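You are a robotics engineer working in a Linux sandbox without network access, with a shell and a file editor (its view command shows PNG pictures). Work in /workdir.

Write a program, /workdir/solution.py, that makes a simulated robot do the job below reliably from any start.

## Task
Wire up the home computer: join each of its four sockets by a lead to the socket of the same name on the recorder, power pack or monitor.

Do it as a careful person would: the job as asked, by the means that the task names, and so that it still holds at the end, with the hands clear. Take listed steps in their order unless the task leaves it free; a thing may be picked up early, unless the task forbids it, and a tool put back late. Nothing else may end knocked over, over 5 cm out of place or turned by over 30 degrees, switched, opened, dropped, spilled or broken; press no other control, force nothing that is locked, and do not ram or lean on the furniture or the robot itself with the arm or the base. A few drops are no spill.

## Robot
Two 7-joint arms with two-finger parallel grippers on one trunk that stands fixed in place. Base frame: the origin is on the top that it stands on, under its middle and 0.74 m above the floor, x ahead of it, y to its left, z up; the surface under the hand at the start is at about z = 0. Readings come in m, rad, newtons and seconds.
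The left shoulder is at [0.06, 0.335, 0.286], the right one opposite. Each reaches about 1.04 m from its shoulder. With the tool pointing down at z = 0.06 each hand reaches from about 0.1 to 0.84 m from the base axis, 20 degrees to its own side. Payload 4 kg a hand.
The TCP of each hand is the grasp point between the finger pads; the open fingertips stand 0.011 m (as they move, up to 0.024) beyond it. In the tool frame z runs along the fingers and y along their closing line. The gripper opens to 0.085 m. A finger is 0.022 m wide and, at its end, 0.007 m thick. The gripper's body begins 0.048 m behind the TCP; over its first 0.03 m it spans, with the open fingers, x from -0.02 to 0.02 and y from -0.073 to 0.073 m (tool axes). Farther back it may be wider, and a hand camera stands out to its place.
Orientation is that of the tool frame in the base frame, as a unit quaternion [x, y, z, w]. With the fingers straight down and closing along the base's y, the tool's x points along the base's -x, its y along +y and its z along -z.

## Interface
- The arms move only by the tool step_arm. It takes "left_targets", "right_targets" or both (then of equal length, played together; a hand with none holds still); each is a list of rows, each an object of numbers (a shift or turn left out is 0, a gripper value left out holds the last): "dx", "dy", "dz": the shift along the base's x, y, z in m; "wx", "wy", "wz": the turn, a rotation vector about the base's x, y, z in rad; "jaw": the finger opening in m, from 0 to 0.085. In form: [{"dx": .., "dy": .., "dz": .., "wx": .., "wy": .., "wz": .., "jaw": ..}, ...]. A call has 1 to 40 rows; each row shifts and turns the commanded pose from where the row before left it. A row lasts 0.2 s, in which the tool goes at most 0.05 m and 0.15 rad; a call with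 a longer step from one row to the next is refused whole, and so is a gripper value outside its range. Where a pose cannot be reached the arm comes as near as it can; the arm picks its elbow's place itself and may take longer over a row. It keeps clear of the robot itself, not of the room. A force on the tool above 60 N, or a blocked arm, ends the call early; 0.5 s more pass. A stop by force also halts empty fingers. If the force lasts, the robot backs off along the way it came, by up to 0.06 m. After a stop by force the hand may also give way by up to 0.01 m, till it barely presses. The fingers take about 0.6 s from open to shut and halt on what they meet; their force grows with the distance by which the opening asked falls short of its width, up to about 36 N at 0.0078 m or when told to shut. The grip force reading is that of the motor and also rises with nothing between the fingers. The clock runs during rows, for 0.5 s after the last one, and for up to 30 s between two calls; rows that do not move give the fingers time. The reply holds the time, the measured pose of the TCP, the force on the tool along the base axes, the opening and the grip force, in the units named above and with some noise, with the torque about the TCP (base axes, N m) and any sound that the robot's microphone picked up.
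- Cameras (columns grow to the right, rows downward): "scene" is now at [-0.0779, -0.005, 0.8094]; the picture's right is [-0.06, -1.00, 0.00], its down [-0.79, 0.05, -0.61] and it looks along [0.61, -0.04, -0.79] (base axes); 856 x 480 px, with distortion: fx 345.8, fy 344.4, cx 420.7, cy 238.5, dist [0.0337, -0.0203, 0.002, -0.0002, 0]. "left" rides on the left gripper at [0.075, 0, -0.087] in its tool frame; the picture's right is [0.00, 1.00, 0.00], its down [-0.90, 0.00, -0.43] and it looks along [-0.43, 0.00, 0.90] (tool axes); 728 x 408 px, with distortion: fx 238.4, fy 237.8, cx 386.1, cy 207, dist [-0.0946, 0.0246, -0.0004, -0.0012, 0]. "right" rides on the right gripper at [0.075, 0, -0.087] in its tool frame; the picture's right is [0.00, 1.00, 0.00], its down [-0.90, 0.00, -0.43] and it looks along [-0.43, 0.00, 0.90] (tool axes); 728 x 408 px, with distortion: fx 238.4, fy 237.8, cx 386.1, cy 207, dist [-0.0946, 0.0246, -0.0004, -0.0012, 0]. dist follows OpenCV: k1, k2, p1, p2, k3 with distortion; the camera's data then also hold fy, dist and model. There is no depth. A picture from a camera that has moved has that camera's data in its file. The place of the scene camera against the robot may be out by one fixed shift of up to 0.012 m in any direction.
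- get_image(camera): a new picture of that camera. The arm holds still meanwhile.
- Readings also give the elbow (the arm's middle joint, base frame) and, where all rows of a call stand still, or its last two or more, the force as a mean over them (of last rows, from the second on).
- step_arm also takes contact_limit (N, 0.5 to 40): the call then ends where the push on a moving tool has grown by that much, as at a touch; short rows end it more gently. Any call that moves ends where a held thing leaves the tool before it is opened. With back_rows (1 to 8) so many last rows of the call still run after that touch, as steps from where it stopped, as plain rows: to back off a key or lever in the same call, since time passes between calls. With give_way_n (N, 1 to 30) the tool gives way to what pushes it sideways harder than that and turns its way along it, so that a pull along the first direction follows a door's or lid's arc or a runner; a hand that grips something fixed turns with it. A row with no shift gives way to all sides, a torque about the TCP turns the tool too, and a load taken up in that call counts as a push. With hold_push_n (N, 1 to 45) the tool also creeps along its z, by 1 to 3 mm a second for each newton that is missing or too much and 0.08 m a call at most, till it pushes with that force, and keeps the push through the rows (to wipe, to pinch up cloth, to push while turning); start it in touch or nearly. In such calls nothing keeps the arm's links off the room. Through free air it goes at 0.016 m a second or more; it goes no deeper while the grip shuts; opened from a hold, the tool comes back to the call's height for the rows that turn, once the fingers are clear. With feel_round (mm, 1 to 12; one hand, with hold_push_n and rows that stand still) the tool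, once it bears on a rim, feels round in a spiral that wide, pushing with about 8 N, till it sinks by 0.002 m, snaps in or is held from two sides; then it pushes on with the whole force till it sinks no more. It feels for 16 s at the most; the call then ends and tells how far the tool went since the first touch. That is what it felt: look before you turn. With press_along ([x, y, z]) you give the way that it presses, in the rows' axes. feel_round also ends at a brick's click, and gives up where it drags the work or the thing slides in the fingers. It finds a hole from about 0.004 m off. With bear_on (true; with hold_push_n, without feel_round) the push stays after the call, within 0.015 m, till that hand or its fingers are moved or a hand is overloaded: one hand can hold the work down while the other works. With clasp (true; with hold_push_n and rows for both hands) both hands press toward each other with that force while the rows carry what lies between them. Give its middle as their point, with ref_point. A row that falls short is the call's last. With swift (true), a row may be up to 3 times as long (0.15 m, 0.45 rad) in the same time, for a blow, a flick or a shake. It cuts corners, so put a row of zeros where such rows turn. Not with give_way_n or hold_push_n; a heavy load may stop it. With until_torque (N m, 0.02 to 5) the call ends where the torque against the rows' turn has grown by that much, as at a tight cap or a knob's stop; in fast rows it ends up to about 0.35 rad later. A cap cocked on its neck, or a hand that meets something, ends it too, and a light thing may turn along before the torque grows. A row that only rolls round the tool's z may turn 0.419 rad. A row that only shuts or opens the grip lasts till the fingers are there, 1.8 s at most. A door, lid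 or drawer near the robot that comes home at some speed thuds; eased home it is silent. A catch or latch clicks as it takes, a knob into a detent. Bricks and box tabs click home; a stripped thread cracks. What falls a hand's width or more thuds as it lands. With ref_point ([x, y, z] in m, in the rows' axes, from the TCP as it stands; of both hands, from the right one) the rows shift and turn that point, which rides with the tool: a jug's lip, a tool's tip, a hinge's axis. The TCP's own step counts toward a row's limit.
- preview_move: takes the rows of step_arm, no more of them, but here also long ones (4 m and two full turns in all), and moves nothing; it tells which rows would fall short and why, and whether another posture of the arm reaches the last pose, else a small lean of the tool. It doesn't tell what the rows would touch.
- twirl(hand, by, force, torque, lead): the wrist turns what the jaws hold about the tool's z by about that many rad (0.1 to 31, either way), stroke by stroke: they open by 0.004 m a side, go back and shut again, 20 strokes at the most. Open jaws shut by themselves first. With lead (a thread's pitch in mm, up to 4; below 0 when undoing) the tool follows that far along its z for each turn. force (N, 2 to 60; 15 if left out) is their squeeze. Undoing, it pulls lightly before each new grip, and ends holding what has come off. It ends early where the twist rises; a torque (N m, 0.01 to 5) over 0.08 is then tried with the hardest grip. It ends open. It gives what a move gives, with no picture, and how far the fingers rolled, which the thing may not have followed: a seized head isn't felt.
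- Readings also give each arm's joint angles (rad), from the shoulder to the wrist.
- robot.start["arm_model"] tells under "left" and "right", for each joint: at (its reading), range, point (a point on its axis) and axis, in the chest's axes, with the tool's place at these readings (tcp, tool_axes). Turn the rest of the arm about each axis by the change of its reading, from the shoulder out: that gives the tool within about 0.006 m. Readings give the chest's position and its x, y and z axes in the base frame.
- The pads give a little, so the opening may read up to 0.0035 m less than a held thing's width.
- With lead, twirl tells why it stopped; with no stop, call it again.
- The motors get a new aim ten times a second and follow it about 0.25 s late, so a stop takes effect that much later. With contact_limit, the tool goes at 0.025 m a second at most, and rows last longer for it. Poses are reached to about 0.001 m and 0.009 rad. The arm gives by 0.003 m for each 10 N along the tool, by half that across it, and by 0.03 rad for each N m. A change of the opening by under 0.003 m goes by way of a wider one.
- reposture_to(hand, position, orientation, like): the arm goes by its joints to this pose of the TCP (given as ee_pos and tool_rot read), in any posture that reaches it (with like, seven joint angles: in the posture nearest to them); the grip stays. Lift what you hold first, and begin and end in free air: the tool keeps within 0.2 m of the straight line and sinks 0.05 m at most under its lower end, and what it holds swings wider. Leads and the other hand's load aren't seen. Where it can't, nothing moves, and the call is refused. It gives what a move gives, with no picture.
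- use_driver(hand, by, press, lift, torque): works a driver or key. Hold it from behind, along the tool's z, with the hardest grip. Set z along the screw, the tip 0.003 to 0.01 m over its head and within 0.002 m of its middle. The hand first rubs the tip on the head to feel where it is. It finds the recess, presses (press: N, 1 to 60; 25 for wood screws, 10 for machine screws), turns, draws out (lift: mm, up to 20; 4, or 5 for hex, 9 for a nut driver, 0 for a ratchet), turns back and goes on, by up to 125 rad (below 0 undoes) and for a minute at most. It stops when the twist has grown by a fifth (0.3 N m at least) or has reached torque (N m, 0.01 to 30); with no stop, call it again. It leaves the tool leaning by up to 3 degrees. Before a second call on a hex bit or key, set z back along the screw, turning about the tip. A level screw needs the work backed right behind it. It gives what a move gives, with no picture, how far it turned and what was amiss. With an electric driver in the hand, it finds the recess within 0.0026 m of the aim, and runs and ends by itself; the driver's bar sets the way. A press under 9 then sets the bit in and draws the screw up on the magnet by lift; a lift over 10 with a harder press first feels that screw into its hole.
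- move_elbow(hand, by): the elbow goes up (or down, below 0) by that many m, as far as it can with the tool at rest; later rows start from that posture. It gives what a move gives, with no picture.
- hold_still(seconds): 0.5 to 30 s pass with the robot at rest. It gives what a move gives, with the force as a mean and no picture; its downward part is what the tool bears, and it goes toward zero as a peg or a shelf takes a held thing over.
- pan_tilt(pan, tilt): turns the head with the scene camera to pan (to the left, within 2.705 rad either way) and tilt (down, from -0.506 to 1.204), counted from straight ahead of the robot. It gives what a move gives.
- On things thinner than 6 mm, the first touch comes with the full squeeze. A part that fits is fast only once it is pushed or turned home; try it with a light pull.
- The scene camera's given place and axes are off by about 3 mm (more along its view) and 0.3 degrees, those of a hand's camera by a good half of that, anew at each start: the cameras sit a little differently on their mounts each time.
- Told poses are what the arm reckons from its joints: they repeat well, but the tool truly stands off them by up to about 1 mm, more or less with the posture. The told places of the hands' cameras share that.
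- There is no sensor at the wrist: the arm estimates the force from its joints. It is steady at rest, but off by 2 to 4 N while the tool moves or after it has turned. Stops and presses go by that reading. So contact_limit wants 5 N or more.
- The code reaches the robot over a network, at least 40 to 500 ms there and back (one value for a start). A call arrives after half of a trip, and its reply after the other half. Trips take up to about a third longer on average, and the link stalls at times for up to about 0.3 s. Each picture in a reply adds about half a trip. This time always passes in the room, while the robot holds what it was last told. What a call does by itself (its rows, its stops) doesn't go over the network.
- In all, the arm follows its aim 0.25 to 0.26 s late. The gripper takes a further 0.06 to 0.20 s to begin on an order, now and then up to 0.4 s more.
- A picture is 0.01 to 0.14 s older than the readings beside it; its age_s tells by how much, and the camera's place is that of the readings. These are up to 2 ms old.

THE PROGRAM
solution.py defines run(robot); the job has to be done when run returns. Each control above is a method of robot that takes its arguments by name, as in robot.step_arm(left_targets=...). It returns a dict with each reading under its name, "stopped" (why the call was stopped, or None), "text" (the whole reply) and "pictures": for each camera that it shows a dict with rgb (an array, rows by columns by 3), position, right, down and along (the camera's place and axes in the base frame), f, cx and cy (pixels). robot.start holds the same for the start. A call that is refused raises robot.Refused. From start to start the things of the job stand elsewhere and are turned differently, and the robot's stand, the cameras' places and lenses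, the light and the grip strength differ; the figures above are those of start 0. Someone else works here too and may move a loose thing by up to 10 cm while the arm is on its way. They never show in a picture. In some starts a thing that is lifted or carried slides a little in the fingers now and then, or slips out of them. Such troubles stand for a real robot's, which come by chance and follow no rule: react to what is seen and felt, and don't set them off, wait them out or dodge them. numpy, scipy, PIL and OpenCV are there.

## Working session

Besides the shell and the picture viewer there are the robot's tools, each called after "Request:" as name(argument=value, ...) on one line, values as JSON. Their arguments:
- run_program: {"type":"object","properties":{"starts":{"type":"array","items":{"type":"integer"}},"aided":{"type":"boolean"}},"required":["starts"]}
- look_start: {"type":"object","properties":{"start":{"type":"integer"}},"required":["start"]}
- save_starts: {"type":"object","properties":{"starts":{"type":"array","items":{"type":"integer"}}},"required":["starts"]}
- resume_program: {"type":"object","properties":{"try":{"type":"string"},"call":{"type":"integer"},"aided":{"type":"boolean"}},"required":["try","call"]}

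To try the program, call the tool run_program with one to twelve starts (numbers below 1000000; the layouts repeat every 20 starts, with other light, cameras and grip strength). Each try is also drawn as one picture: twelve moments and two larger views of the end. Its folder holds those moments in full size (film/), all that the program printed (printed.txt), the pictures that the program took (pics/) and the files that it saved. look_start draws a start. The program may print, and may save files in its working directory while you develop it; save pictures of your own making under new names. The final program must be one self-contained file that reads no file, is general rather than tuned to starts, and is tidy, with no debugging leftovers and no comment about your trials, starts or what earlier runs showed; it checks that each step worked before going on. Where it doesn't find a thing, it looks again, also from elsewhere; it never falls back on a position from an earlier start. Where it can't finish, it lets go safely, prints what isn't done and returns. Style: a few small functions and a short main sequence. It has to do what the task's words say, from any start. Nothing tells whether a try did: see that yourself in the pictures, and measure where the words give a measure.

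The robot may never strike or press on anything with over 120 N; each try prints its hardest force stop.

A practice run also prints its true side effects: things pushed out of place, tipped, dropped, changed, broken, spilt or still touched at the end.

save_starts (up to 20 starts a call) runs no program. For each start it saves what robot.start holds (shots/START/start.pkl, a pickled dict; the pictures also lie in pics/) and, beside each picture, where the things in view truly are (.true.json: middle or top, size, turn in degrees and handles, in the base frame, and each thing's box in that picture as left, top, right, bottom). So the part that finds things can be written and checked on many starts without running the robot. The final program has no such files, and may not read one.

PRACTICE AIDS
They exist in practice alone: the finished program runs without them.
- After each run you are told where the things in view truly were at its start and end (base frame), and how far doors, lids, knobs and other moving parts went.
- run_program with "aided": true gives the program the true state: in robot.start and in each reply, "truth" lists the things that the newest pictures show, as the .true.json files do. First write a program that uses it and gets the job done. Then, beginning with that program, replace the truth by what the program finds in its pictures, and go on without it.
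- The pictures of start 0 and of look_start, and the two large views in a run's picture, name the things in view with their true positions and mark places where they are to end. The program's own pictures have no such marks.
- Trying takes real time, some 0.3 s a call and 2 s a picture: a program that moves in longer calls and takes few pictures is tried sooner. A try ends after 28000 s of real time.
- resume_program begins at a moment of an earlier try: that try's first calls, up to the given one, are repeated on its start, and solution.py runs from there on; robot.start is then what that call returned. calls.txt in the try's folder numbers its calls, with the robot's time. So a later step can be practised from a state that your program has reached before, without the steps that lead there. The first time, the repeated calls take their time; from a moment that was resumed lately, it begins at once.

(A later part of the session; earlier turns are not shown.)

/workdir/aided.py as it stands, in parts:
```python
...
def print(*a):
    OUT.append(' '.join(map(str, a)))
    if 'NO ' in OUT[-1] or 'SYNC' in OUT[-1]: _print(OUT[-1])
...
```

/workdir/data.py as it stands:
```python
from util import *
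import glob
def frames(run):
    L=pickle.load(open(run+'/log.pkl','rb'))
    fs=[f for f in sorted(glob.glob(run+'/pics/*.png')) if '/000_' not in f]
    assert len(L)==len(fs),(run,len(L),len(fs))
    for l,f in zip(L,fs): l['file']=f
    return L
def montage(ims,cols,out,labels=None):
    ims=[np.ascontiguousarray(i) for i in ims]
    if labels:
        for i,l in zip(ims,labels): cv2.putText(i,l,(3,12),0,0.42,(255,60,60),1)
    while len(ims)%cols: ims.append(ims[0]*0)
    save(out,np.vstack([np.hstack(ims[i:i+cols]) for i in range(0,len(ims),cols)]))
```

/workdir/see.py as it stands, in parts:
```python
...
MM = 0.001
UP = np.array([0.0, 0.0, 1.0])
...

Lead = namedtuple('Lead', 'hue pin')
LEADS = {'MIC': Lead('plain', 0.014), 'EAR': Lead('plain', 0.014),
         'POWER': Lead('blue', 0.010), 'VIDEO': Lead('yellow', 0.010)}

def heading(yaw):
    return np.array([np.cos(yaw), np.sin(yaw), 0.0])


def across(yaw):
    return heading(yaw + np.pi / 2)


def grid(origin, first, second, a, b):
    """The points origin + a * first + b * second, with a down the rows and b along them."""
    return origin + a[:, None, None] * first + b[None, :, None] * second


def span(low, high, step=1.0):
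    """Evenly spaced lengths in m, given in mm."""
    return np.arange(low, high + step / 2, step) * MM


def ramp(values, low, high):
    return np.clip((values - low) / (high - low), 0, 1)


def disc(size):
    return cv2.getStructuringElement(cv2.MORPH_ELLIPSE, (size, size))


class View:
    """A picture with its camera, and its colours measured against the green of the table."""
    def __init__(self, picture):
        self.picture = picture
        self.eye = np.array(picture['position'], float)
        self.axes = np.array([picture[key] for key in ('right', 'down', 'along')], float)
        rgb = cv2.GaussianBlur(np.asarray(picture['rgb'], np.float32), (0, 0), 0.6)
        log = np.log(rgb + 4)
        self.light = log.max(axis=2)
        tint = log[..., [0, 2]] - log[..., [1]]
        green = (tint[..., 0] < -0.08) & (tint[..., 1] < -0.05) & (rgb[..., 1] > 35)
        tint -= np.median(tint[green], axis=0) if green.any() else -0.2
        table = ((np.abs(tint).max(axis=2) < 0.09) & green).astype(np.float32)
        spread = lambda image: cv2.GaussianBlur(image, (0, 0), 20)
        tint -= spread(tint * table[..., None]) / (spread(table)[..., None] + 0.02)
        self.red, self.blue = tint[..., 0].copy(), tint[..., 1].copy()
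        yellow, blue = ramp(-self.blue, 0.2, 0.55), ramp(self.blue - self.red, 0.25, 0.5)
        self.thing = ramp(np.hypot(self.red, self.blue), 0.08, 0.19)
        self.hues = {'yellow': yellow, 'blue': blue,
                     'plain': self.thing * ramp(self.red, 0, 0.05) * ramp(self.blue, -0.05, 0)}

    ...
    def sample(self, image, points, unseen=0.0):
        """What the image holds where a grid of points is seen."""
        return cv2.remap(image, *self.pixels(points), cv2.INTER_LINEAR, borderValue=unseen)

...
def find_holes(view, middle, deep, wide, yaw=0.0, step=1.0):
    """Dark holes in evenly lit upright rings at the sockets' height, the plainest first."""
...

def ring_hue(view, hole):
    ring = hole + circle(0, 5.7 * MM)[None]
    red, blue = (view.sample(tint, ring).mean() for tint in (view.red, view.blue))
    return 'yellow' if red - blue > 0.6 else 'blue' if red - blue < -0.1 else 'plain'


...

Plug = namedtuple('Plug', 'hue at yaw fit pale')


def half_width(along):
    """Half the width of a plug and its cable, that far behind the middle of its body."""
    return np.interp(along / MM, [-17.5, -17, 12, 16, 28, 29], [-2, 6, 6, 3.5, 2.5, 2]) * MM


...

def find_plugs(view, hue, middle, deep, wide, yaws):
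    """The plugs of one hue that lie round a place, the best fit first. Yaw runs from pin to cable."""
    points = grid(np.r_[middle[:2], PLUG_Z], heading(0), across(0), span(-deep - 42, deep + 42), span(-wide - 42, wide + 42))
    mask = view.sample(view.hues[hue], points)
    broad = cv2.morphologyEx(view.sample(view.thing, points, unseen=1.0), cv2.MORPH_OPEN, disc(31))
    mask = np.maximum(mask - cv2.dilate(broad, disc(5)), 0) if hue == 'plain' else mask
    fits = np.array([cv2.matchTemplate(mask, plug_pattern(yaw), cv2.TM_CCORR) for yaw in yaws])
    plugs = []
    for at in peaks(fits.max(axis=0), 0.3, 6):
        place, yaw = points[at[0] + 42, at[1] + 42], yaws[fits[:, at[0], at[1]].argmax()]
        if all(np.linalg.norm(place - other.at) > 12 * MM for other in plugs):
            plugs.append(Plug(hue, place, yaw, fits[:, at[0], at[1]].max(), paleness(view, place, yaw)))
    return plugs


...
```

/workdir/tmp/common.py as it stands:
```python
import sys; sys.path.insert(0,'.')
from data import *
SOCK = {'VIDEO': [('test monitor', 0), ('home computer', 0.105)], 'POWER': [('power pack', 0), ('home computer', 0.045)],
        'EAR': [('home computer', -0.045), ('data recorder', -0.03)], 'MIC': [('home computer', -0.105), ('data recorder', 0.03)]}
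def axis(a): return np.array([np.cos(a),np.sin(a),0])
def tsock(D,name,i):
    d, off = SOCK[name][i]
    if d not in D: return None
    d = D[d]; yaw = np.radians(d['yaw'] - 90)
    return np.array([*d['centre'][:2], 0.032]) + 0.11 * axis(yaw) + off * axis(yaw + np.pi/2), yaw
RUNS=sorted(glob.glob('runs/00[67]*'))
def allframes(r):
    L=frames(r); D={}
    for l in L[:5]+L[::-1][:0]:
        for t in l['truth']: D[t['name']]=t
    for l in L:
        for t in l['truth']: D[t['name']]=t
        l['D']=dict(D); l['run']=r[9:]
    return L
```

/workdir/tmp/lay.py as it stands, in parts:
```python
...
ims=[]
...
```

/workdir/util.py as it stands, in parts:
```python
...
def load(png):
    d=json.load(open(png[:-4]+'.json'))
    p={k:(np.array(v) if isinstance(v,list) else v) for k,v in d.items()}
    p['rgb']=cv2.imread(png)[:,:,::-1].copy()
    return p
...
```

View /workdir/tmp/a.png

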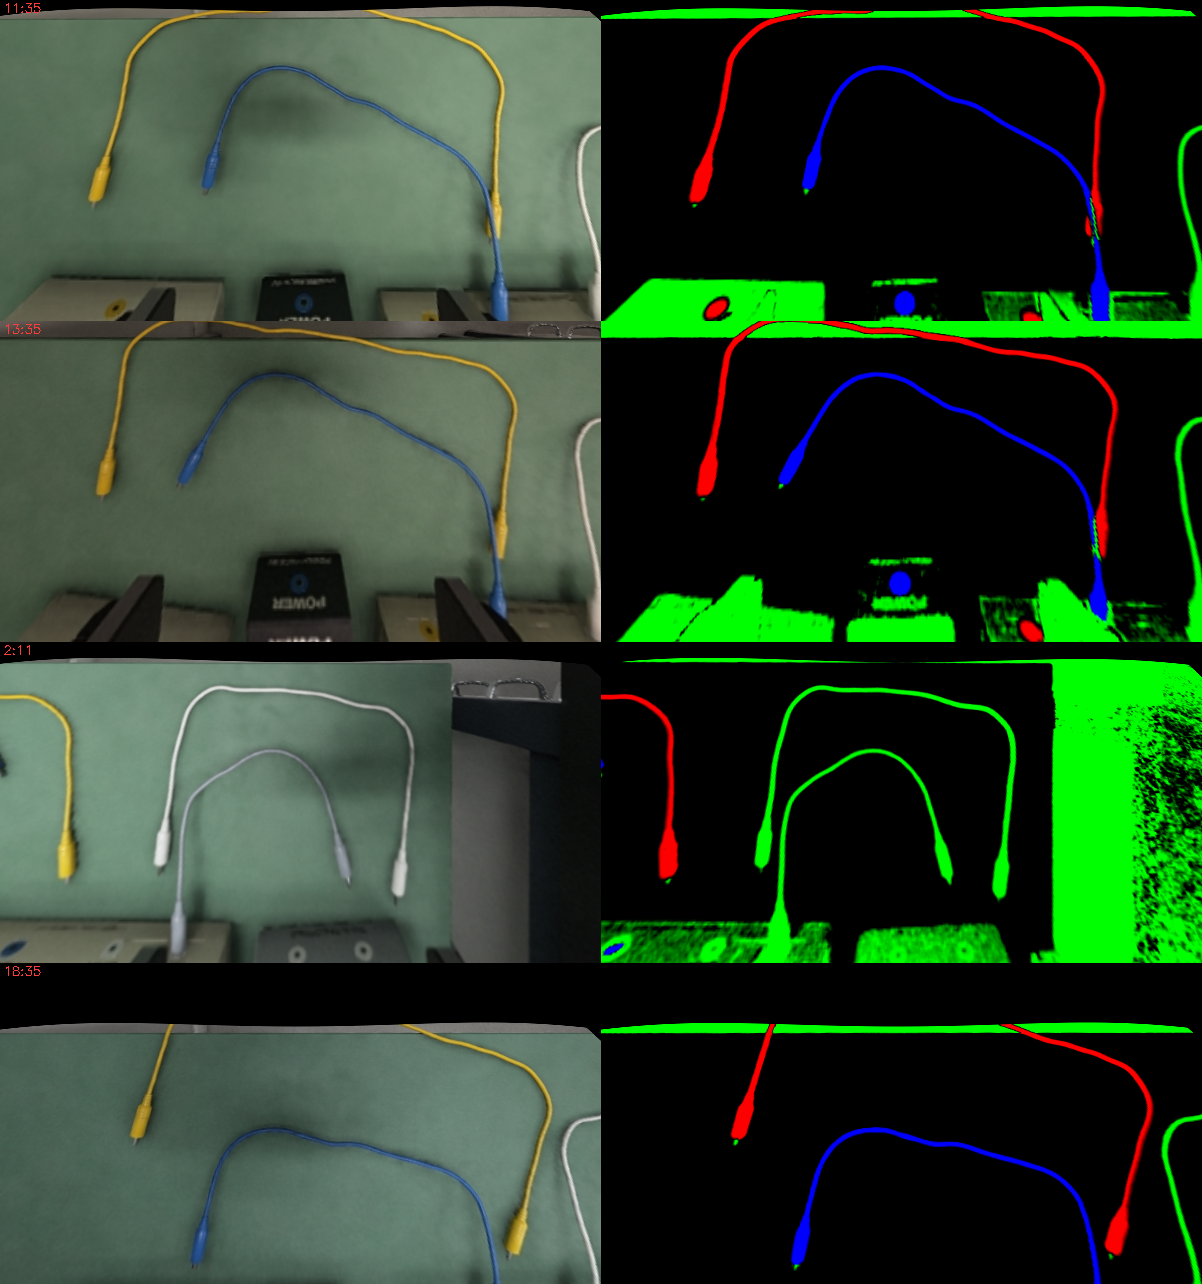

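```bash
cd /workdir; python - <<'EOF'
s=open('see.py').read()
s=s.replace("ramp(-self.blue, 0.2, 0.55), ramp(self.blue - self.red, 0.25, 0.5)","ramp(-self.blue, 0.35, 0.65), ramp(self.blue - self.red, 0.3, 0.6)")
s=s.replace("0.08, 0.19)","0.11, 0.21)")
a=s.index("def half_width"); b=s.index("def find_plugs")
s=s[:a]+'''# A plug from above, as patches of (from, to) along it and (from, to) to either side in mm, with their weights:
# the body and the cable are there, and nothing lies beside them or ahead of them.
PLUG_PATCHES = [((-16, 13), (2.5, 6), 0.7), ((16, 40), (0, 2), 0.3), ((-16, 13), (7, 11), -0.45),
                ((20, 40), (4.5, 8), -0.25), ((-26, -18), (3, 7), -0.25), ((-42, -34), (0, 4), -0.15)]


def plug_pattern(yaw):
    """Weights that add up to 1 over a lone plug, at 1 mm a pixel."""
    x, y = np.mgrid[-42:43, -42:43]
    along, side = x * np.cos(yaw) + y * np.sin(yaw), np.abs(y * np.cos(yaw) - x * np.sin(yaw))
    within = lambda values, low, high: ramp(values, low - 0.5, low + 0.5) * ramp(values, high + 0.5, high - 0.5)
    patches = [(within(along, *long) * within(side, *wide), weight) for long, wide, weight in PLUG_PATCHES]
    return sum(patch * weight / patch.sum() for patch, weight in patches).astype(np.float32)


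'''+s[b:]
s=s.replace('''    mask = np.maximum(mask - cv2.dilate(broad, disc(5)), 0) if hue == 'plain' else mask
''','''    mask = np.maximum(mask - cv2.dilate(broad, disc(5)), 0) if hue == 'plain' else mask
    mask = np.maximum(mask, 0.5 * sum(view.sample(view.hues[other], points) for other in ('yellow', 'blue')))
''')
open('see.py','w').write(s)
EOF
time python tmp/tp.py
```

```text
blue plug 48 
 [[0.76, 0.78, 0.86, 0.93, 0.94], [-5.01, -4.12, -1.07, 2.22, 2.95], [-4.37, -2.54, 0.73, 2.66, 4.09], [-6.0, -6.0, 0.0, 4.0, 5.0], [-1.14, -1.04, -0.91, -0.8, -0.7], [0.0, 0.07, 0.31, 0.43, 0.47]]
grey plug 39 
 [[0.67, 0.73, 0.8, 0.9, 0.93], [-4.42, -4.3, -1.25, 1.04, 1.98], [-2.97, -1.74, -0.0, 3.07, 3.49], [-5.0, -4.1, -1.0, 4.1, 5.0], [-0.03, -0.03, -0.01, 0.01, 0.03], [0.18, 0.19, 0.27, 0.34, 0.4]]
white plug 66 
 [[0.62, 0.75, 0.87, 0.93, 0.95], [-6.27, -5.05, -1.56, 1.07, 2.44], [-4.13, -2.58, 0.23, 2.99, 4.61], [-7.0, -3.0, 0.0, 3.75, 6.0], [0.01, 0.02, 0.09, 0.12, 0.12], [0.41, 0.42, 0.55, 0.64, 0.66]]
yellow plug 81 
 [[0.42, 0.71, 0.82, 0.89, 0.91], [-4.32, -3.19, -1.0, 3.02, 7.11], [-6.44, -3.24, 0.75, 3.62, 4.51], [-8.0, -6.0, -1.0, 4.0, 19.0], [0.16, 0.98, 1.4, 1.6, 1.69], [0.11, 0.25, 0.53, 0.7, 0.75]]
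[(0.42, 'yellow plug', 'start11', 35), (0.49, 'yellow plug', 'start13', 35), (0.62, 'white plug', 'start10', 23), (0.66, 'white plug', 'start11', 11), (0.66, 'yellow plug', 'start5', 3), (0.67, 'grey plug', 'start10', 3), (0.69, 'yellow plug', 'start8', 11), (0.71, 'yellow plug', 'start10', 11), (0.72, 'grey plug', 'start5', 3), (0.72, 'yellow plug', 'start12', 11), (0.72, 'yellow plug', 'start2', 35), (0.72, 'yellow plug', 'start5', 11)]
(0.62, 'start13', 3, 'plain', [0.661, -0.242], -90)
(0.59, 'start0', 11, 'plain', [0.433, -0.149], 0)
(0.58, 'start7', 23, 'plain', [0.484, -0.19], -10)
(0.58, 'start3', 23, 'plain', [0.471, -0.19], 0)
(0.58, 'start0', 23, 'plain', [0.438, -0.146], 0)
(0.57, 'start6', 23, 'plain', [0.436, -0.192], 0)
(0.57, 'start2', 23, 'plain', [0.435, -0.138], 0)
(0.57, 'start12', 23, 'plain', [0.427, -0.134], 0)
(0.57, 'start11', 23, 'plain', [0.556, -0.223], 100)
(0.56, 'start13', 3, 'plain', [0.653, -0.314], 80)
(0.56, 'start12', 11, 'plain', [0.576, -0.122], -30)
(0.56, 'start0', 23, 'plain', [0.599, -0.138], -60)
(0.55, 'start18', 23, 'plain', [0.533, -0.234], -60)
(0.55, 'start18', 11, 'plain', [0.613, -0.403], 80)
(0.55, 'start18', 3, 'plain', [0.614, -0.4], 80)
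(0.54, 'start2', 3, 'plain', [0.63, -0.342], 70)
(0.54, 'start18', 3, 'yellow', [0.622, -0.067], 60)
(0.54, 'start11', 11, 'plain', [0.599, -0.174], -70)
(0.54, 'start1', 35, 'yellow', [0.667, 0.136], 90)
(0.54, 'start1', 23, 'plain', [0.586, -0.143], -60)
(0.53, 'start6', 11, 'plain', [0.435, -0.196], 0)
(0.53, 'start2', 11, 'plain', [0.629, -0.344], 70)
(0.53, 'start18', 23, 'plain', [0.595, -0.385], 100)
(0.53, 'start18', 3, 'plain', [0.615, -0.247], -80)
(0.53, 'start13', 23, 'plain', [0.597, -0.146], -70)
real	0m50.494s
user	0m50.782s
sys	0m0.652s
```

```bash
cd /workdir; python - <<'EOF'
s=open('see.py').read()
a=s.index("def ring_hue"); b=s.index("Plug = namedtuple")
s=s[:a]+'''def read_label(view, hole, yaw):
    """The name printed over a hole, dark or light, and how well it fits (up to 1)."""
    seen = view.sample(view.light, grid(hole, -UP, across(yaw), span(-24, -7, 0.5), span(-27, 27, 0.5)))
    fits = {}
    for name, lead in LEADS.items():
        ink = np.zeros((60, 300), np.uint8)
        cv2.putText(ink, name, (5, 50), cv2.FONT_HERSHEY_SIMPLEX, 2, 255, 6)
        x, y, w, h = cv2.boundingRect(ink)
        ink = cv2.resize(np.float32(ink[y:y + h, x:x + w]), (2 * lead.label, 18), interpolation=cv2.INTER_AREA)
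        ink = cv2.GaussianBlur(np.pad(ink, ((3, 3), (49 - lead.label,) * 2)), (0, 0), 2)
        fits[name] = np.abs(cv2.matchTemplate(seen, ink, cv2.TM_CCOEFF_NORMED)).max()
    return max(fits.items(), key=lambda item: item[1]), fits


'''+s[b:]
s=s.replace("Lead = namedtuple('Lead', 'hue pin')","Lead = namedtuple('Lead', 'hue pin label')").replace("'MIC': Lead('plain', 0.014), 'EAR': Lead('plain', 0.014)","'MIC': Lead('plain', 0.014, 23), 'EAR': Lead('plain', 0.014, 26)").replace("Lead('blue', 0.010)","Lead('blue', 0.010, 43)").replace("Lead('yellow', 0.010)","Lead('yellow', 0.010, 38)")
s+='''

def held_plug(view, hue, middle, yaw):
    """Where the picture shows the nose of the plug in the fingers, whose body's middle should be as given."""
    along, side = heading(yaw), across(yaw)
    sides = span(-9, 9, 0.25)
    tail = view.sample(view.hues[hue], grid(middle, along, side, span(17, 28), sides)).mean(axis=0)
    fit = np.convolve(tail - 0.5, np.hanning(41), 'same')
    middle = middle + side * sides[fit.argmax()]
    steps = span(-27, -7, 0.25)
    rim = view.sample(view.light, grid(middle + 5 * MM * UP, along, side, steps, np.array([-3.2, 3.2]) * MM)).mean(axis=1)
    rise = rim[8:] - rim[:-8]
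    return middle + along * steps[rise.argmax() + 4], tail.max(), rise.max()
'''
open('see.py','w').write(s)
EOF
cat > tmp/ts3.py <<'EOF'
from common import *
from see import *
res={};false=[]
for r in RUNS:
    L=allframes(r)
    for fi,l in enumerate(L):
        k=l['tag'].split()[0]
        if k not in('sockets','socket'): continue
        v=View(load(l['file']))
        S=[(n,i,tsock(l['D'],n,i)) for n in SOCK for i in (0,1)]
        S=[s for s in S if s[2] is not None]
        mid=np.array([0.43 if k=='sockets' else l['tcp'][0]-0.06,v.eye[1],0.032])
        H=find_holes(v,mid,130 if k=='sockets' else 100,180 if k=='sockets' else 100)
        for h,sc in H:
            if sc<0.2: break
            (name,fit),fits=read_label(v,h,0)
            n,i,s=min(S,key=lambda s:np.linalg.norm(s[2][0]-h))
            if np.linalg.norm(s[0]-h)<0.012:
                if k=='socket' and l['tag']!=f'socket {n} {i}': continue
                res.setdefault((k,n,i),[]).append([sc,fits[n],fits[n]-max(f for m,f in fits.items() if m!=n)])
            else: false.append((round(float(fit),2),round(float(sc),2),name,l['run'],fi,k,h[:2].round(3).tolist()))
for k,v in sorted(res.items()):
    v=np.array(v); print(k,len(v),' '.join(f'[{a:.2f} {b:.2f}]' for a,b in zip(v.min(0),v.max(0))))
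for f in sorted(false,reverse=True)[:12]: print(f)
print(sorted(false,key=lambda f:-f[1])[:6])
EOF
cat > tmp/th.py <<'EOF'
from common import *
from see import *
HUE={'yellow':'yellow','blue':'blue','white':'plain','grey':'plain'}
for r in RUNS:
    L=allframes(r); out=[]
    for fi in range(4,52,6):
        col=L[fi+2]['tag'].split()[1]; hue=HUE[col]; o=[]
        for l in L[fi+3],L[fi+4]:
            v=View(load(l['file'])); R=Rot.from_quat(l['rot']); yaw=R.as_euler('ZYX')[0]
            mid=np.array(l['tcp'])-0.02*UP
            nose,t,e=held_plug(v,hue,mid,yaw)
            o.append(((nose-mid)@heading(yaw)*1000,(nose-mid)@across(yaw)*1000,t,e))
        _,n,i=L[fi]['tag'].split(); s,_=tsock(l['D'],n,int(i))
        H=find_holes(v,s,12,8,yaw,0.25)
        hs=f"{H[0][1]:.2f} {(H[0][0]-nose)@across(yaw)*1000-(s-mid)@across(yaw)*1000:.1f}" if H else 'none'
        out.append(f"{col[0]} {o[0][0]:.1f}/{o[1][0]:.1f} {o[0][1]:.1f}/{o[1][1]:.1f} e{min(o[0][3],o[1][3]):.2f} h{hs}")
    print(r[9:],' | '.join(out[:4])); print('      ',' | '.join(out[4:]))
EOF
(python tmp/ts3.py > tmp/o1.txt &  python tmp/th.py > tmp/o2.txt; wait); cat tmp/o1.txt tmp/o2.txt
```

```text
('socket', 'EAR', 0) 13 [0.61 1.16] [0.87 0.91] [0.23 0.34]
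('socket', 'EAR', 1) 13 [0.61 1.13] [0.84 0.92] [0.27 0.35]
('socket', 'MIC', 0) 13 [0.64 1.16] [0.89 0.92] [0.35 0.37]
('socket', 'MIC', 1) 13 [0.62 1.14] [0.85 0.91] [0.32 0.39]
('socket', 'POWER', 0) 13 [0.80 1.17] [0.81 0.89] [0.27 0.37]
('socket', 'POWER', 1) 13 [0.88 1.26] [0.83 0.90] [0.33 0.43]
('socket', 'VIDEO', 0) 13 [0.58 1.19] [0.73 0.91] [0.32 0.41]
('socket', 'VIDEO', 1) 13 [0.57 1.24] [0.87 0.94] [0.35 0.44]
('sockets', 'EAR', 0) 13 [0.32 0.89] [0.92 0.95] [0.18 0.34]
('sockets', 'EAR', 1) 13 [0.35 0.91] [0.89 0.95] [0.17 0.36]
('sockets', 'MIC', 0) 13 [0.35 1.01] [0.91 0.95] [0.31 0.38]
('sockets', 'MIC', 1) 13 [0.33 1.03] [0.89 0.95] [0.30 0.38]
('sockets', 'POWER', 0) 13 [0.45 0.84] [0.84 0.88] [0.25 0.36]
('sockets', 'POWER', 1) 12 [0.32 0.75] [0.80 0.90] [0.26 0.43]
('sockets', 'VIDEO', 0) 13 [0.36 0.84] [0.77 0.95] [0.23 0.39]
('sockets', 'VIDEO', 1) 13 [0.36 0.93] [0.89 0.95] [0.26 0.40]
(0.62, 0.2, 'EAR', 'start18', 2, 'sockets', [0.318, -0.194])
(0.61, 0.23, 'EAR', 'start13', 34, 'socket', [0.44, 0.234])
(0.54, 0.23, 'MIC', 'start18', 10, 'socket', [0.384, -0.278])
(0.51, 0.33, 'EAR', 'start7', 40, 'socket', [0.363, 0.024])
(0.5, 0.39, 'EAR', 'start7', 40, 'socket', [0.397, 0.024])
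(0.5, 0.27, 'MIC', 'start3', 10, 'socket', [0.374, -0.288])
(0.49, 0.34, 'MIC', 'start7', 10, 'socket', [0.364, -0.298])
(0.49, 0.34, 'EAR', 'start13', 40, 'socket', [0.337, 0.09])
(0.49, 0.31, 'EAR', 'start12', 40, 'socket', [0.353, 0.086])
(0.49, 0.3, 'EAR', 'start0', 40, 'socket', [0.333, 0.082])
(0.49, 0.28, 'MIC', 'start7', 22, 'socket', [0.367, -0.417])
(0.49, 0.27, 'MIC', 'start8', 10, 'socket', [0.378, -0.289])
[(0.23, 0.59, 'VIDEO', 'start11', 40, 'socket', [0.322, -0.001]), (0.23, 0.55, 'POWER', 'start11', 28, 'socket', [0.323, 0.047]), (0.25, 0.54, 'VIDEO', 'start11', 28, 'socket', [0.324, -0.065]), (0.22, 0.54, 'VIDEO', 'start11', 40, 'socket', [0.324, -0.018]), (0.28, 0.52, 'POWER', 'start11', 46, 'socket', [0.368, 0.363]), (0.14, 0.51, 'MIC', 'start11', 46, 'socket', [0.364, 0.354])]
start0 g -14.7/-15.5 -0.5/-0.5 e0.06 h1.07 0.8 | g -14.2/-17.8 -0.5/-0.5 e0.17 h1.21 0.5 | w -14.5/-15.0 -0.5/-0.0 e0.44 h1.05 0.7 | w -15.5/-16.0 -0.0/-0.2 e0.48 h1.14 0.5
       b -17.5/-18.0 0.8/1.0 e0.17 h1.24 1.8 | b -19.0/-20.5 1.5/1.0 e0.06 h1.26 -0.2 | y -16.8/-17.5 0.8/1.0 e0.57 h1.15 1.3 | y -18.5/-18.0 1.2/0.8 e0.35 h1.09 1.3
start3 g -16.8/-21.2 -0.0/-0.5 e0.19 h1.34 0.8 | g -16.8/-17.3 0.0/-0.2 e0.31 h1.37 0.2 | w -16.5/-16.5 -0.0/0.0 e0.84 h1.36 0.3 | w -15.3/-15.0 0.3/-0.2 e0.42 h1.25 0.5
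       b -21.3/-16.8 0.7/0.8 e0.00 h0.88 -0.8 | b -23.8/-16.3 0.7/1.0 e-0.03 h0.88 0.5 | y -23.5/-14.8 0.5/-0.5 e-0.02 hnone | y -12.2/-17.7 2.0/2.0 e0.05 h0.96 -1.7
start7 g -19.2/-19.7 -0.0/-0.2 e0.22 h1.33 0.8 | g -18.7/-19.0 -0.2/0.0 e0.18 h1.34 0.8 | w -18.5/-19.5 -0.5/-0.5 e0.44 h1.40 0.8 | w -18.0/-18.5 -0.3/0.0 e0.37 h1.38 -1.0
       b -23.0/-13.0 3.2/3.2 e0.01 h0.16 -2.3 | b -23.5/-26.0 1.7/1.7 e-0.03 h0.20 -0.8 | y -17.5/-17.3 -0.5/-0.3 e0.34 h1.13 0.0 | y -23.5/-16.3 4.0/2.0 e-0.03 h0.95 -0.7
start1 g -15.2/-16.0 -2.2/-2.5 e0.22 h1.14 -0.3 | g -14.5/-19.5 -2.3/-2.3 e0.09 h1.29 0.5 | w -15.0/-15.5 -2.3/-2.2 e0.44 h1.34 -0.3 | w -14.7/-15.5 -2.0/-2.0 e0.41 h1.32 0.5
       b -14.3/-14.7 -2.3/-2.0 e0.19 h1.16 -1.0 | b -17.0/-18.5 -0.8/-1.0 e0.11 h1.12 0.5 | y -18.0/-18.0 -0.8/-1.0 e0.63 h1.10 -0.5 | y -18.5/-18.5 -0.5/-0.5 e0.20 h1.12 -1.0
start10 g -16.7/-20.0 -1.3/-0.8 e0.63 h1.11 -0.3 | g -15.3/-19.8 -1.5/-1.2 e0.06 h1.29 -0.0 | w -15.8/-15.2 -0.5/-0.3 e0.19 hnone | w -16.5/-16.8 -1.0/-1.0 e0.34 h1.21 -0.3
       b -17.2/-17.8 1.5/1.7 e0.21 h1.15 -0.2 | b -17.3/-17.0 1.8/1.7 e-0.00 h1.24 -1.0 | y -16.8/-17.0 1.5/1.5 e0.42 h1.09 -0.5 | y -15.0/-15.0 1.7/1.7 e0.19 h1.19 0.3
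start11 g -14.0/-18.5 -0.0/2.0 e0.02 h1.11 -0.8 | g -17.0/-20.0 2.0/2.0 e0.05 h1.18 -1.0 | w -19.3/-20.0 2.2/1.7 e1.27 h1.38 -1.0 | w -26.0/-24.8 -5.3/-9.0 e0.29 hnone
       b -12.7/-13.5 -1.3/-1.3 e0.44 h1.38 -1.0 | b -11.8/-13.3 -1.0/-1.0 e0.03 h1.15 -0.5 | y -12.5/-12.2 -1.3/-1.0 e0.24 h1.55 -0.5 | y -12.5/-13.0 -0.8/-1.2 e0.44 h1.49 -1.3
start12 g -15.0/-18.8 -0.0/0.0 e0.07 h1.12 -0.3 | g -14.0/-17.5 -0.0/-0.0 e0.21 h1.05 0.5 | w -14.8/-15.0 -0.3/-0.2 e0.60 h1.13 -0.3 | w -14.0/-14.5 -0.3/-0.0 e0.36 h1.07 -0.2
       b -15.5/-15.7 0.7/0.7 e0.13 h1.51 -0.5 | b -14.5/-24.8 0.8/0.7 e0.31 h1.38 0.0 | y -14.8/-14.8 0.5/0.7 e0.39 h1.22 0.5 | y -12.7/-13.7 1.2/1.0 e0.06 h1.31 -0.0
start13 g -13.5/-17.7 -1.5/-2.0 e0.11 h1.15 -0.0 | g -14.0/-17.5 -1.8/-1.8 e0.20 h1.13 0.3 | w -14.5/-14.7 -2.0/-1.7 e0.72 h1.31 -0.0 | w -14.3/-14.8 -2.3/-2.0 e0.47 h1.12 0.2
       b -17.2/-17.0 1.0/0.5 e0.48 h1.17 1.0 | b -16.0/-16.8 0.8/0.7 e0.19 h1.20 1.0 | y -16.0/-19.3 -0.3/-0.2 e0.73 hnone | y -17.2/-17.2 1.3/1.0 e0.42 h1.39 -1.3
start18 g -16.0/-16.0 0.7/0.7 e0.29 h1.22 -0.3 | g -14.5/-14.7 0.5/0.8 e0.35 h1.22 -0.0 | w -14.5/-14.5 0.5/0.7 e0.52 h1.26 -0.3 | w -15.0/-14.7 0.7/0.8 e0.47 h1.25 0.5
       b -15.5/-15.3 0.5/0.8 e0.26 h1.23 -0.3 | b -13.3/-14.0 -1.0/-0.5 e0.35 h1.28 -1.0 | y -15.2/-15.8 0.7/0.5 e0.52 h1.10 -0.0 | y -11.8/-13.0 -0.5/-0.5 e0.30 h1.40 -0.0
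start2 g -14.3/-17.0 -0.5/-0.5 e0.00 h1.26 -0.3 | g -13.7/-14.8 -0.8/-0.8 e0.35 h1.24 0.3 | w -11.7/-12.7 -0.3/-0.5 e0.44 h1.28 -0.8 | w -11.7/-14.7 -0.5/-0.5 e0.44 h1.27 0.8
       b -15.0/-15.8 -0.2/-0.0 e0.15 h1.14 -1.0 | b -15.2/-16.2 -0.3/-0.0 e0.03 h1.46 0.3 | y -16.5/-16.8 0.0/-0.3 e0.67 h1.14 -0.5 | y -14.7/-15.5 0.0/0.3 e0.11 h1.14 -1.2
start5 g -14.8/-19.0 -0.3/-0.2 e0.07 h0.96 -1.2 | g -15.8/-19.2 -0.2/-0.3 e0.29 h1.04 -1.3 | w -15.5/-15.7 -0.0/-0.3 e0.32 h1.05 -1.0 | w -15.5/-16.5 -0.0/0.0 e0.33 h1.00 -1.5
       b -15.7/-16.3 -0.0/-0.3 e0.16 h0.90 -1.0 | b -16.5/-18.0 1.0/1.0 e0.03 h1.32 1.2 | y -14.0/-14.7 0.0/-0.0 e0.45 h0.83 -0.7 | y -17.0/-17.7 0.8/1.2 e0.55 h1.20 1.5
start6 g -12.8/-18.0 2.3/1.7 e0.53 h1.33 -0.2 | g -12.5/-16.5 2.3/2.5 e0.16 h1.17 0.3 | w -14.2/-14.0 2.0/2.0 e0.55 h1.47 1.0 | w -11.7/-16.3 1.7/2.5 e0.43 h1.37 0.2
       b -22.8/-19.0 -9.0/-9.0 e0.23 hnone | b -26.0/-25.0 -0.5/-0.5 e-0.01 h1.06 -0.2 | y -13.0/-13.8 2.0/2.0 e0.50 hnone | y -14.7/-15.5 -0.8/-0.5 e0.18 h0.99 0.2
start8 g -19.0/-19.0 1.0/0.5 e0.25 h1.40 0.0 | g -17.2/-21.0 1.0/0.5 e0.36 h1.53 0.3 | w -19.5/-19.0 0.2/0.3 e0.63 h1.45 0.8 | w -18.2/-21.5 0.0/0.3 e0.38 h1.32 1.0
       b -17.8/-18.0 0.0/-0.0 e0.13 h1.59 0.8 | b -16.2/-17.0 0.8/0.5 e0.15 h1.20 -0.5 | y -19.0/-18.2 0.5/-0.3 e0.55 h1.44 1.0 | y -17.2/-17.0 0.7/0.5 e0.31 h0.89 -0.2
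```

```bash
cd /workdir; cat >> see.py <<'EOF'


def crowding(view, plug):
    """The share of the fingers' way round a plug that other things take up."""
    along, side = span(-24, 24), span(-18, 18)
    points = grid(plug.at, heading(plug.yaw), across(plug.yaw), along, side)
    own = np.interp(along / MM, [-22, -20, 16, 22], [5, 8.5, 8.5, 6.5]) * MM
    foreign = sum(view.sample(view.hues[hue], points) for hue in ('yellow', 'blue') if hue != plug.hue)
    return np.where(np.abs(side) > own[:, None], view.sample(view.thing, points), foreign).mean()
EOF
cat > tmp/tv.py <<'EOF'
from common import *
from see import *
HUE={'yellow':'yellow','blue':'blue','white':'plain','grey':'plain'}
rows=[];ims=[]
for r in RUNS:
    L=allframes(r)
    for fi in range(6,52,6):
        l=L[fi]; col=l['tag'].split()[1]; hue=HUE[col]
        v=View(load(l['file'])); R=Rot.from_quat(l['rot']); yaw0=R.as_euler('ZYX')[0]
        t=min([t for t in l['truth'] if t['name']==col+' plug'],key=lambda t:np.linalg.norm(np.array(t['centre'])-l['tcp']))
        pin=0.014 if hue=='plain' else 0.010; yaw=np.radians(t['yaw']-90)
        g=np.array(t['centre'])+(pin+0.016-(pin+0.044)/2)*axis(yaw)
        P=find_plugs(v,hue,g,20,20,yaw0+np.radians(np.arange(-30,31,2)))
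        if not P: print('MISS',l['run'],fi); continue
        p=P[0]; c=crowding(v,p)
        rows.append((col,l['run'],fi,p.fit,(p.at-g)@axis(yaw)*1000,(p.at-g)@across(yaw)*1000,np.degrees(p.yaw-yaw),*p.pale,c))
        pts=grid(p.at,-heading(p.yaw),-across(p.yaw),span(-45,45,0.5),span(-35,35,0.5))
        ims.append((c,v.sample(load(l['file'])['rgb'],pts),f"{l['run'][5:]}:{fi} {c:.3f} {p.fit:.2f}"))
for n in sorted({r[0] for r in rows}):
    v=np.array([r[3:] for r in rows if r[0]==n],float); print(n,len(v),'\n',np.percentile(v,[0,5,50,95,100],axis=0).T.round(2).tolist())
for n in('white','grey'): print(n,sorted((round(float(r[7]),3),round(float(r[8]),2),r[1][5:]) for r in rows if r[0]==n))
ims.sort(key=lambda a:-a[0])
montage([i[1] for i in ims[:30]],10,'tmp/a.png',[i[2] for i in ims[:30]])
EOF
python tmp/tv.py
```

```text
blue 26 
 [[0.79, 0.9, 0.94, 0.96, 0.96], [-4.81, -3.87, -0.61, 1.41, 2.07], [-2.67, -1.7, 0.23, 2.02, 2.06], [-1.7, -0.27, -0.01, 0.15, 0.18], [-1.04, -1.03, -0.91, -0.78, -0.76], [0.16, 0.22, 0.37, 0.68, 0.73], [0.0, 0.0, 0.0, 0.01, 0.14]]
grey 26 
 [[0.82, 0.86, 0.9, 0.94, 0.95], [-5.26, -3.98, -0.62, 1.87, 2.2], [-2.23, -1.84, 0.05, 1.96, 2.13], [-1.87, -0.23, 0.08, 1.38, 2.0], [-0.03, -0.03, -0.01, 0.01, 0.02], [0.21, 0.22, 0.35, 0.51, 0.52], [0.0, 0.0, 0.0, 0.0, 0.06]]
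white 26 
 [[0.81, 0.9, 0.95, 0.97, 0.98], [-5.93, -3.94, -0.6, 1.78, 2.07], [-2.99, -2.0, -0.18, 2.07, 2.21], [-0.34, -0.3, -0.01, 0.24, 1.95], [0.07, 0.07, 0.11, 0.12, 0.13], [0.46, 0.51, 0.65, 0.8, 0.96], [0.0, 0.0, 0.0, 0.04, 0.17]]
yellow 26 
 [[0.8, 0.89, 0.92, 0.94, 0.94], [-4.73, -3.37, -0.72, 2.18, 2.85], [-1.86, -1.0, 0.84, 2.09, 2.2], [-1.93, -1.32, -0.03, 0.29, 2.05], [1.29, 1.34, 1.5, 1.62, 1.69], [0.47, 0.47, 0.69, 0.9, 0.94], [0.0, 0.0, 0.0, 0.07, 0.16]]
white [(0.066, 0.8, '10'), (0.068, 0.59, '10'), (0.076, 0.52, '1'), (0.084, 0.46, '5'), (0.087, 0.68, '1'), (0.088, 0.62, '13'), (0.089, 0.63, '3'), (0.092, 0.65, '5'), (0.098, 0.7, '13'), (0.099, 0.76, '3'), (0.1, 0.52, '7'), (0.1, 0.65, '11'), (0.106, 0.52, '0'), (0.108, 0.66, '7'), (0.109, 0.67, '0'), (0.111, 0.52, '2'), (0.111, 0.61, '6'), (0.112, 0.51, '8'), (0.114, 0.51, '12'), (0.116, 0.96, '11'), (0.118, 0.65, '2'), (0.119, 0.68, '12'), (0.124, 0.6, '18'), (0.124, 0.71, '6'), (0.125, 0.73, '8'), (0.131, 0.77, '18')]
grey [(-0.035, 0.35, '10'), (-0.031, 0.29, '1'), (-0.028, 0.31, '5'), (-0.028, 0.35, '13'), (-0.026, 0.52, '10'), (-0.025, 0.4, '3'), (-0.019, 0.44, '2'), (-0.018, 0.38, '7'), (-0.016, 0.34, '0'), (-0.015, 0.21, '1'), (-0.01, 0.26, '11'), (-0.009, 0.26, '13'), (-0.008, 0.21, '5'), (-0.008, 0.29, '3'), (-0.008, 0.39, '6'), (-0.006, 0.37, '12'), (-0.005, 0.24, '0'), (-0.003, 0.3, '11'), (-0.002, 0.3, '7'), (-0.002, 0.41, '8'), (-0.0, 0.3, '2'), (0.003, 0.43, '8'), (0.003, 0.49, '18'), (0.01, 0.51, '6'), (0.011, 0.38, '12'), (0.017, 0.35, '18')]
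```

View /workdir/tmp/a.png

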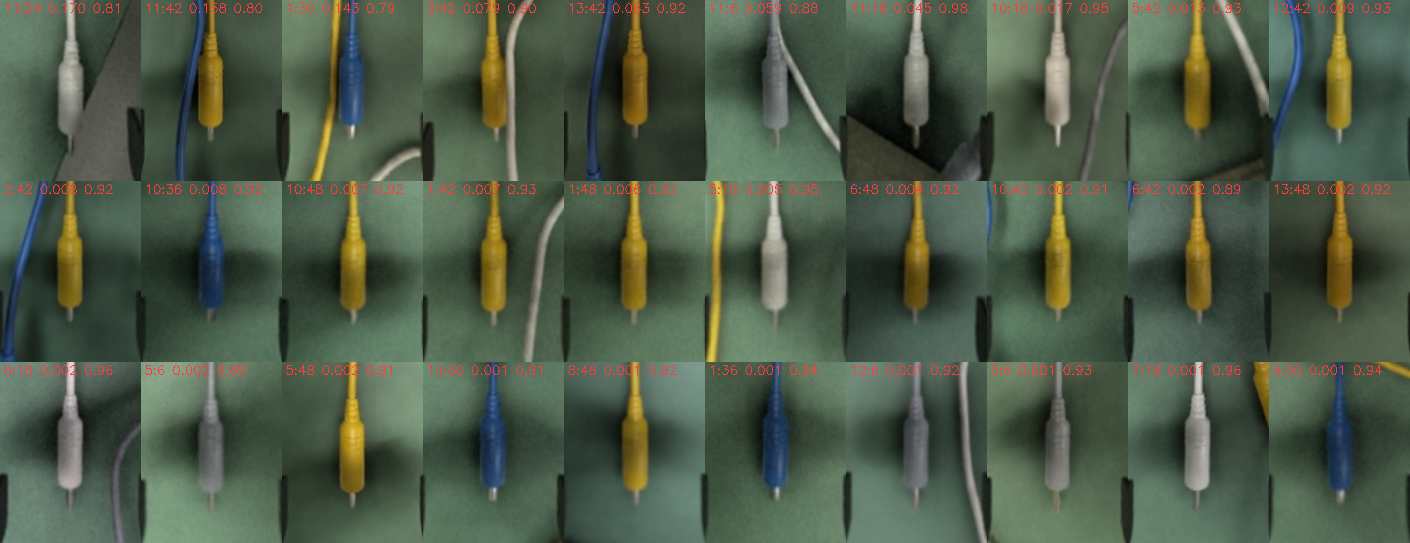

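```bash
cd /workdir; cat > tmp/tw.py <<'EOF'
from common import *
from see import *
import matplotlib; matplotlib.use('Agg'); import matplotlib.pyplot as plt
rows=[]
for r in RUNS:
    L=allframes(r)
    for fi,l in enumerate(L):
        if l['tag']!='plugs' and not l['tag'].startswith('hover'): continue
        v=None
        for t in l['truth']:
            if t['name'] in('white plug','grey plug') and t['centre'][2]<0.01 and abs(t['centre'][1]-l['tcp'][1])<(0.24 if l['tag']=='plugs' else 0.01):
                v=v or View(load(l['file'])); yaw=np.radians(t['yaw']-90)
                g=np.array(t['centre'])
                P=find_plugs(v,'plain',g,8,8,[yaw])
                if P: rows.append((t['name'],l['run'],fi,*P[0].pale,t['centre'][1]-l['tcp'][1],l['tag']=='plugs'))
for r in rows: plt.plot(r[3],r[4],('r' if r[0][0]=='w' else 'b')+('.' if r[6] else 'x'))
plt.grid(); plt.savefig('tmp/a.png')
for r in rows:
    if r[0][0]=='w' and r[3]<0.05: print(r)
EOF
python tmp/tw.py
```

```text
Traceback (most recent call last):
  File "/workdir/tmp/tw.py", line 3, in <module>
    import matplotlib; matplotlib.use('Agg'); import matplotlib.pyplot as plt
    ^^^^^^^^^^^^^^^^^
ModuleNotFoundError: No module named 'matplotlib'
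```

View /workdir/tmp/a.png

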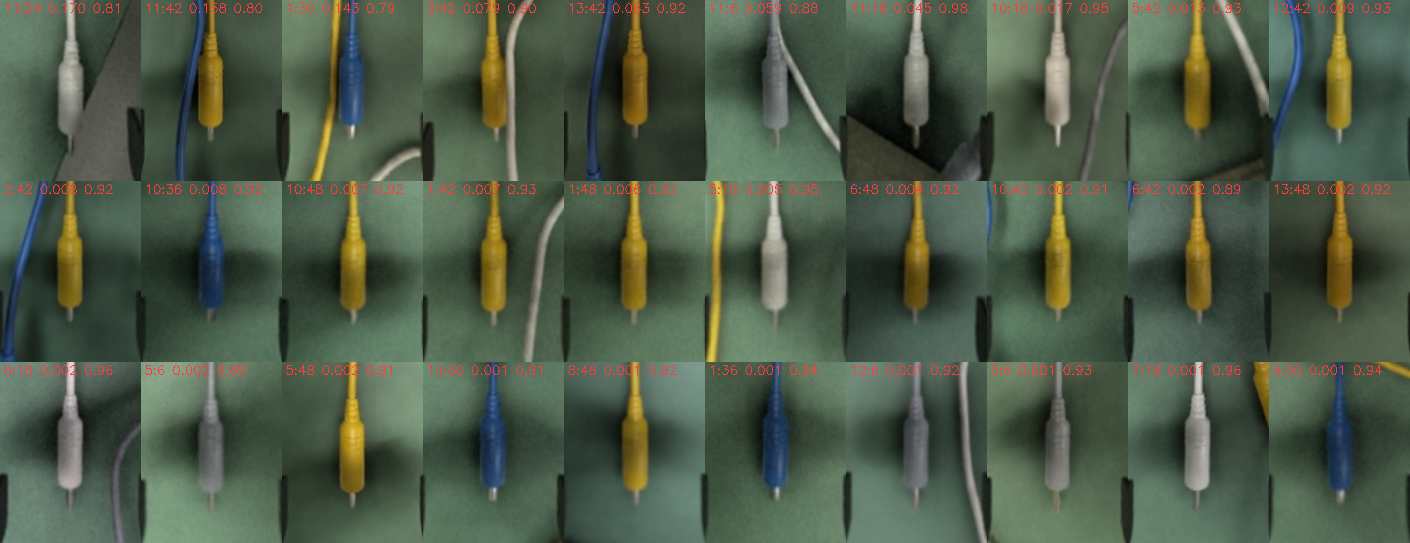

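```bash
cd /workdir; sed -i '/matplotlib/d;/plt\./d' tmp/tw.py; cat >> tmp/tw.py <<'EOF'
for k in (0.1,0.15,0.2,0.3,0.5):
    for ov in (True,False):
        w=[r[3]+k*r[4] for r in rows if r[0][0]=='w' and r[6]==ov]; g=[r[3]+k*r[4] for r in rows if r[0][0]=='g' and r[6]==ov]
        print(k,ov,len(w),len(g),np.round([min(w),np.median(w),max(g),np.median(g)],3))
EOF
python tmp/tw.py
```

```text
('white plug', 'start1', 3, np.float32(0.022601157), np.float32(0.49256754), 0.11569999999999998, True)
('white plug', 'start1', 5, np.float32(0.01975879), np.float32(0.4797287), 0.048399999999999985, True)
('white plug', 'start1', 11, np.float32(0.02547042), np.float32(0.5070925), 0.1558, True)
('white plug', 'start1', 17, np.float32(0.036062747), np.float32(0.5693283), -0.011700000000000002, True)
('white plug', 'start1', 23, np.float32(0.038901), np.float32(0.50804996), -0.025399999999999978, True)
('white plug', 'start10', 3, np.float32(0.011908308), np.float32(0.4590721), 0.09129999999999999, True)
('white plug', 'start10', 5, np.float32(0.01036559), np.float32(0.46944475), 0.0179, True)
('white plug', 'start10', 11, np.float32(0.02933456), np.float32(0.44299555), 0.13039999999999996, True)
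('white plug', 'start10', 17, np.float32(0.030441552), np.float32(0.570549), -0.03970000000000001, True)
('white plug', 'start10', 23, np.float32(0.021186829), np.float32(0.46288157), 0.2262, True)
('white plug', 'start10', 29, np.float32(0.031022415), np.float32(0.635829), -0.1022, True)
('white plug', 'start10', 41, np.float32(0.029720083), np.float32(0.57561064), -0.1633, True)
('white plug', 'start5', 3, np.float32(0.013576299), np.float32(0.41627884), 0.07400000000000001, True)
('white plug', 'start5', 5, np.float32(0.018717289), np.float32(0.43793917), 0.05130000000000001, True)
('white plug', 'start5', 11, np.float32(0.015336692), np.float32(0.41161346), 0.1662, True)
('white plug', 'start5', 23, np.float32(0.03840202), np.float32(0.48159266), -0.016100000000000003, True)
0.1 True 107 65 [0.055 0.142 0.054 0.014]
0.1 False 26 26 [0.126 0.164 0.06  0.023]
0.15 True 107 65 [0.076 0.172 0.067 0.028]
0.15 False 26 26 [0.152 0.191 0.086 0.041]
0.2 True 107 65 [0.097 0.199 0.085 0.043]
0.2 False 26 26 [0.174 0.224 0.111 0.057]
0.3 True 107 65 [0.138 0.254 0.125 0.072]
0.3 False 26 26 [0.218 0.292 0.162 0.089]
0.5 True 107 65 [0.221 0.363 0.205 0.128]
0.5 False 26 26 [0.307 0.421 0.263 0.155]
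```

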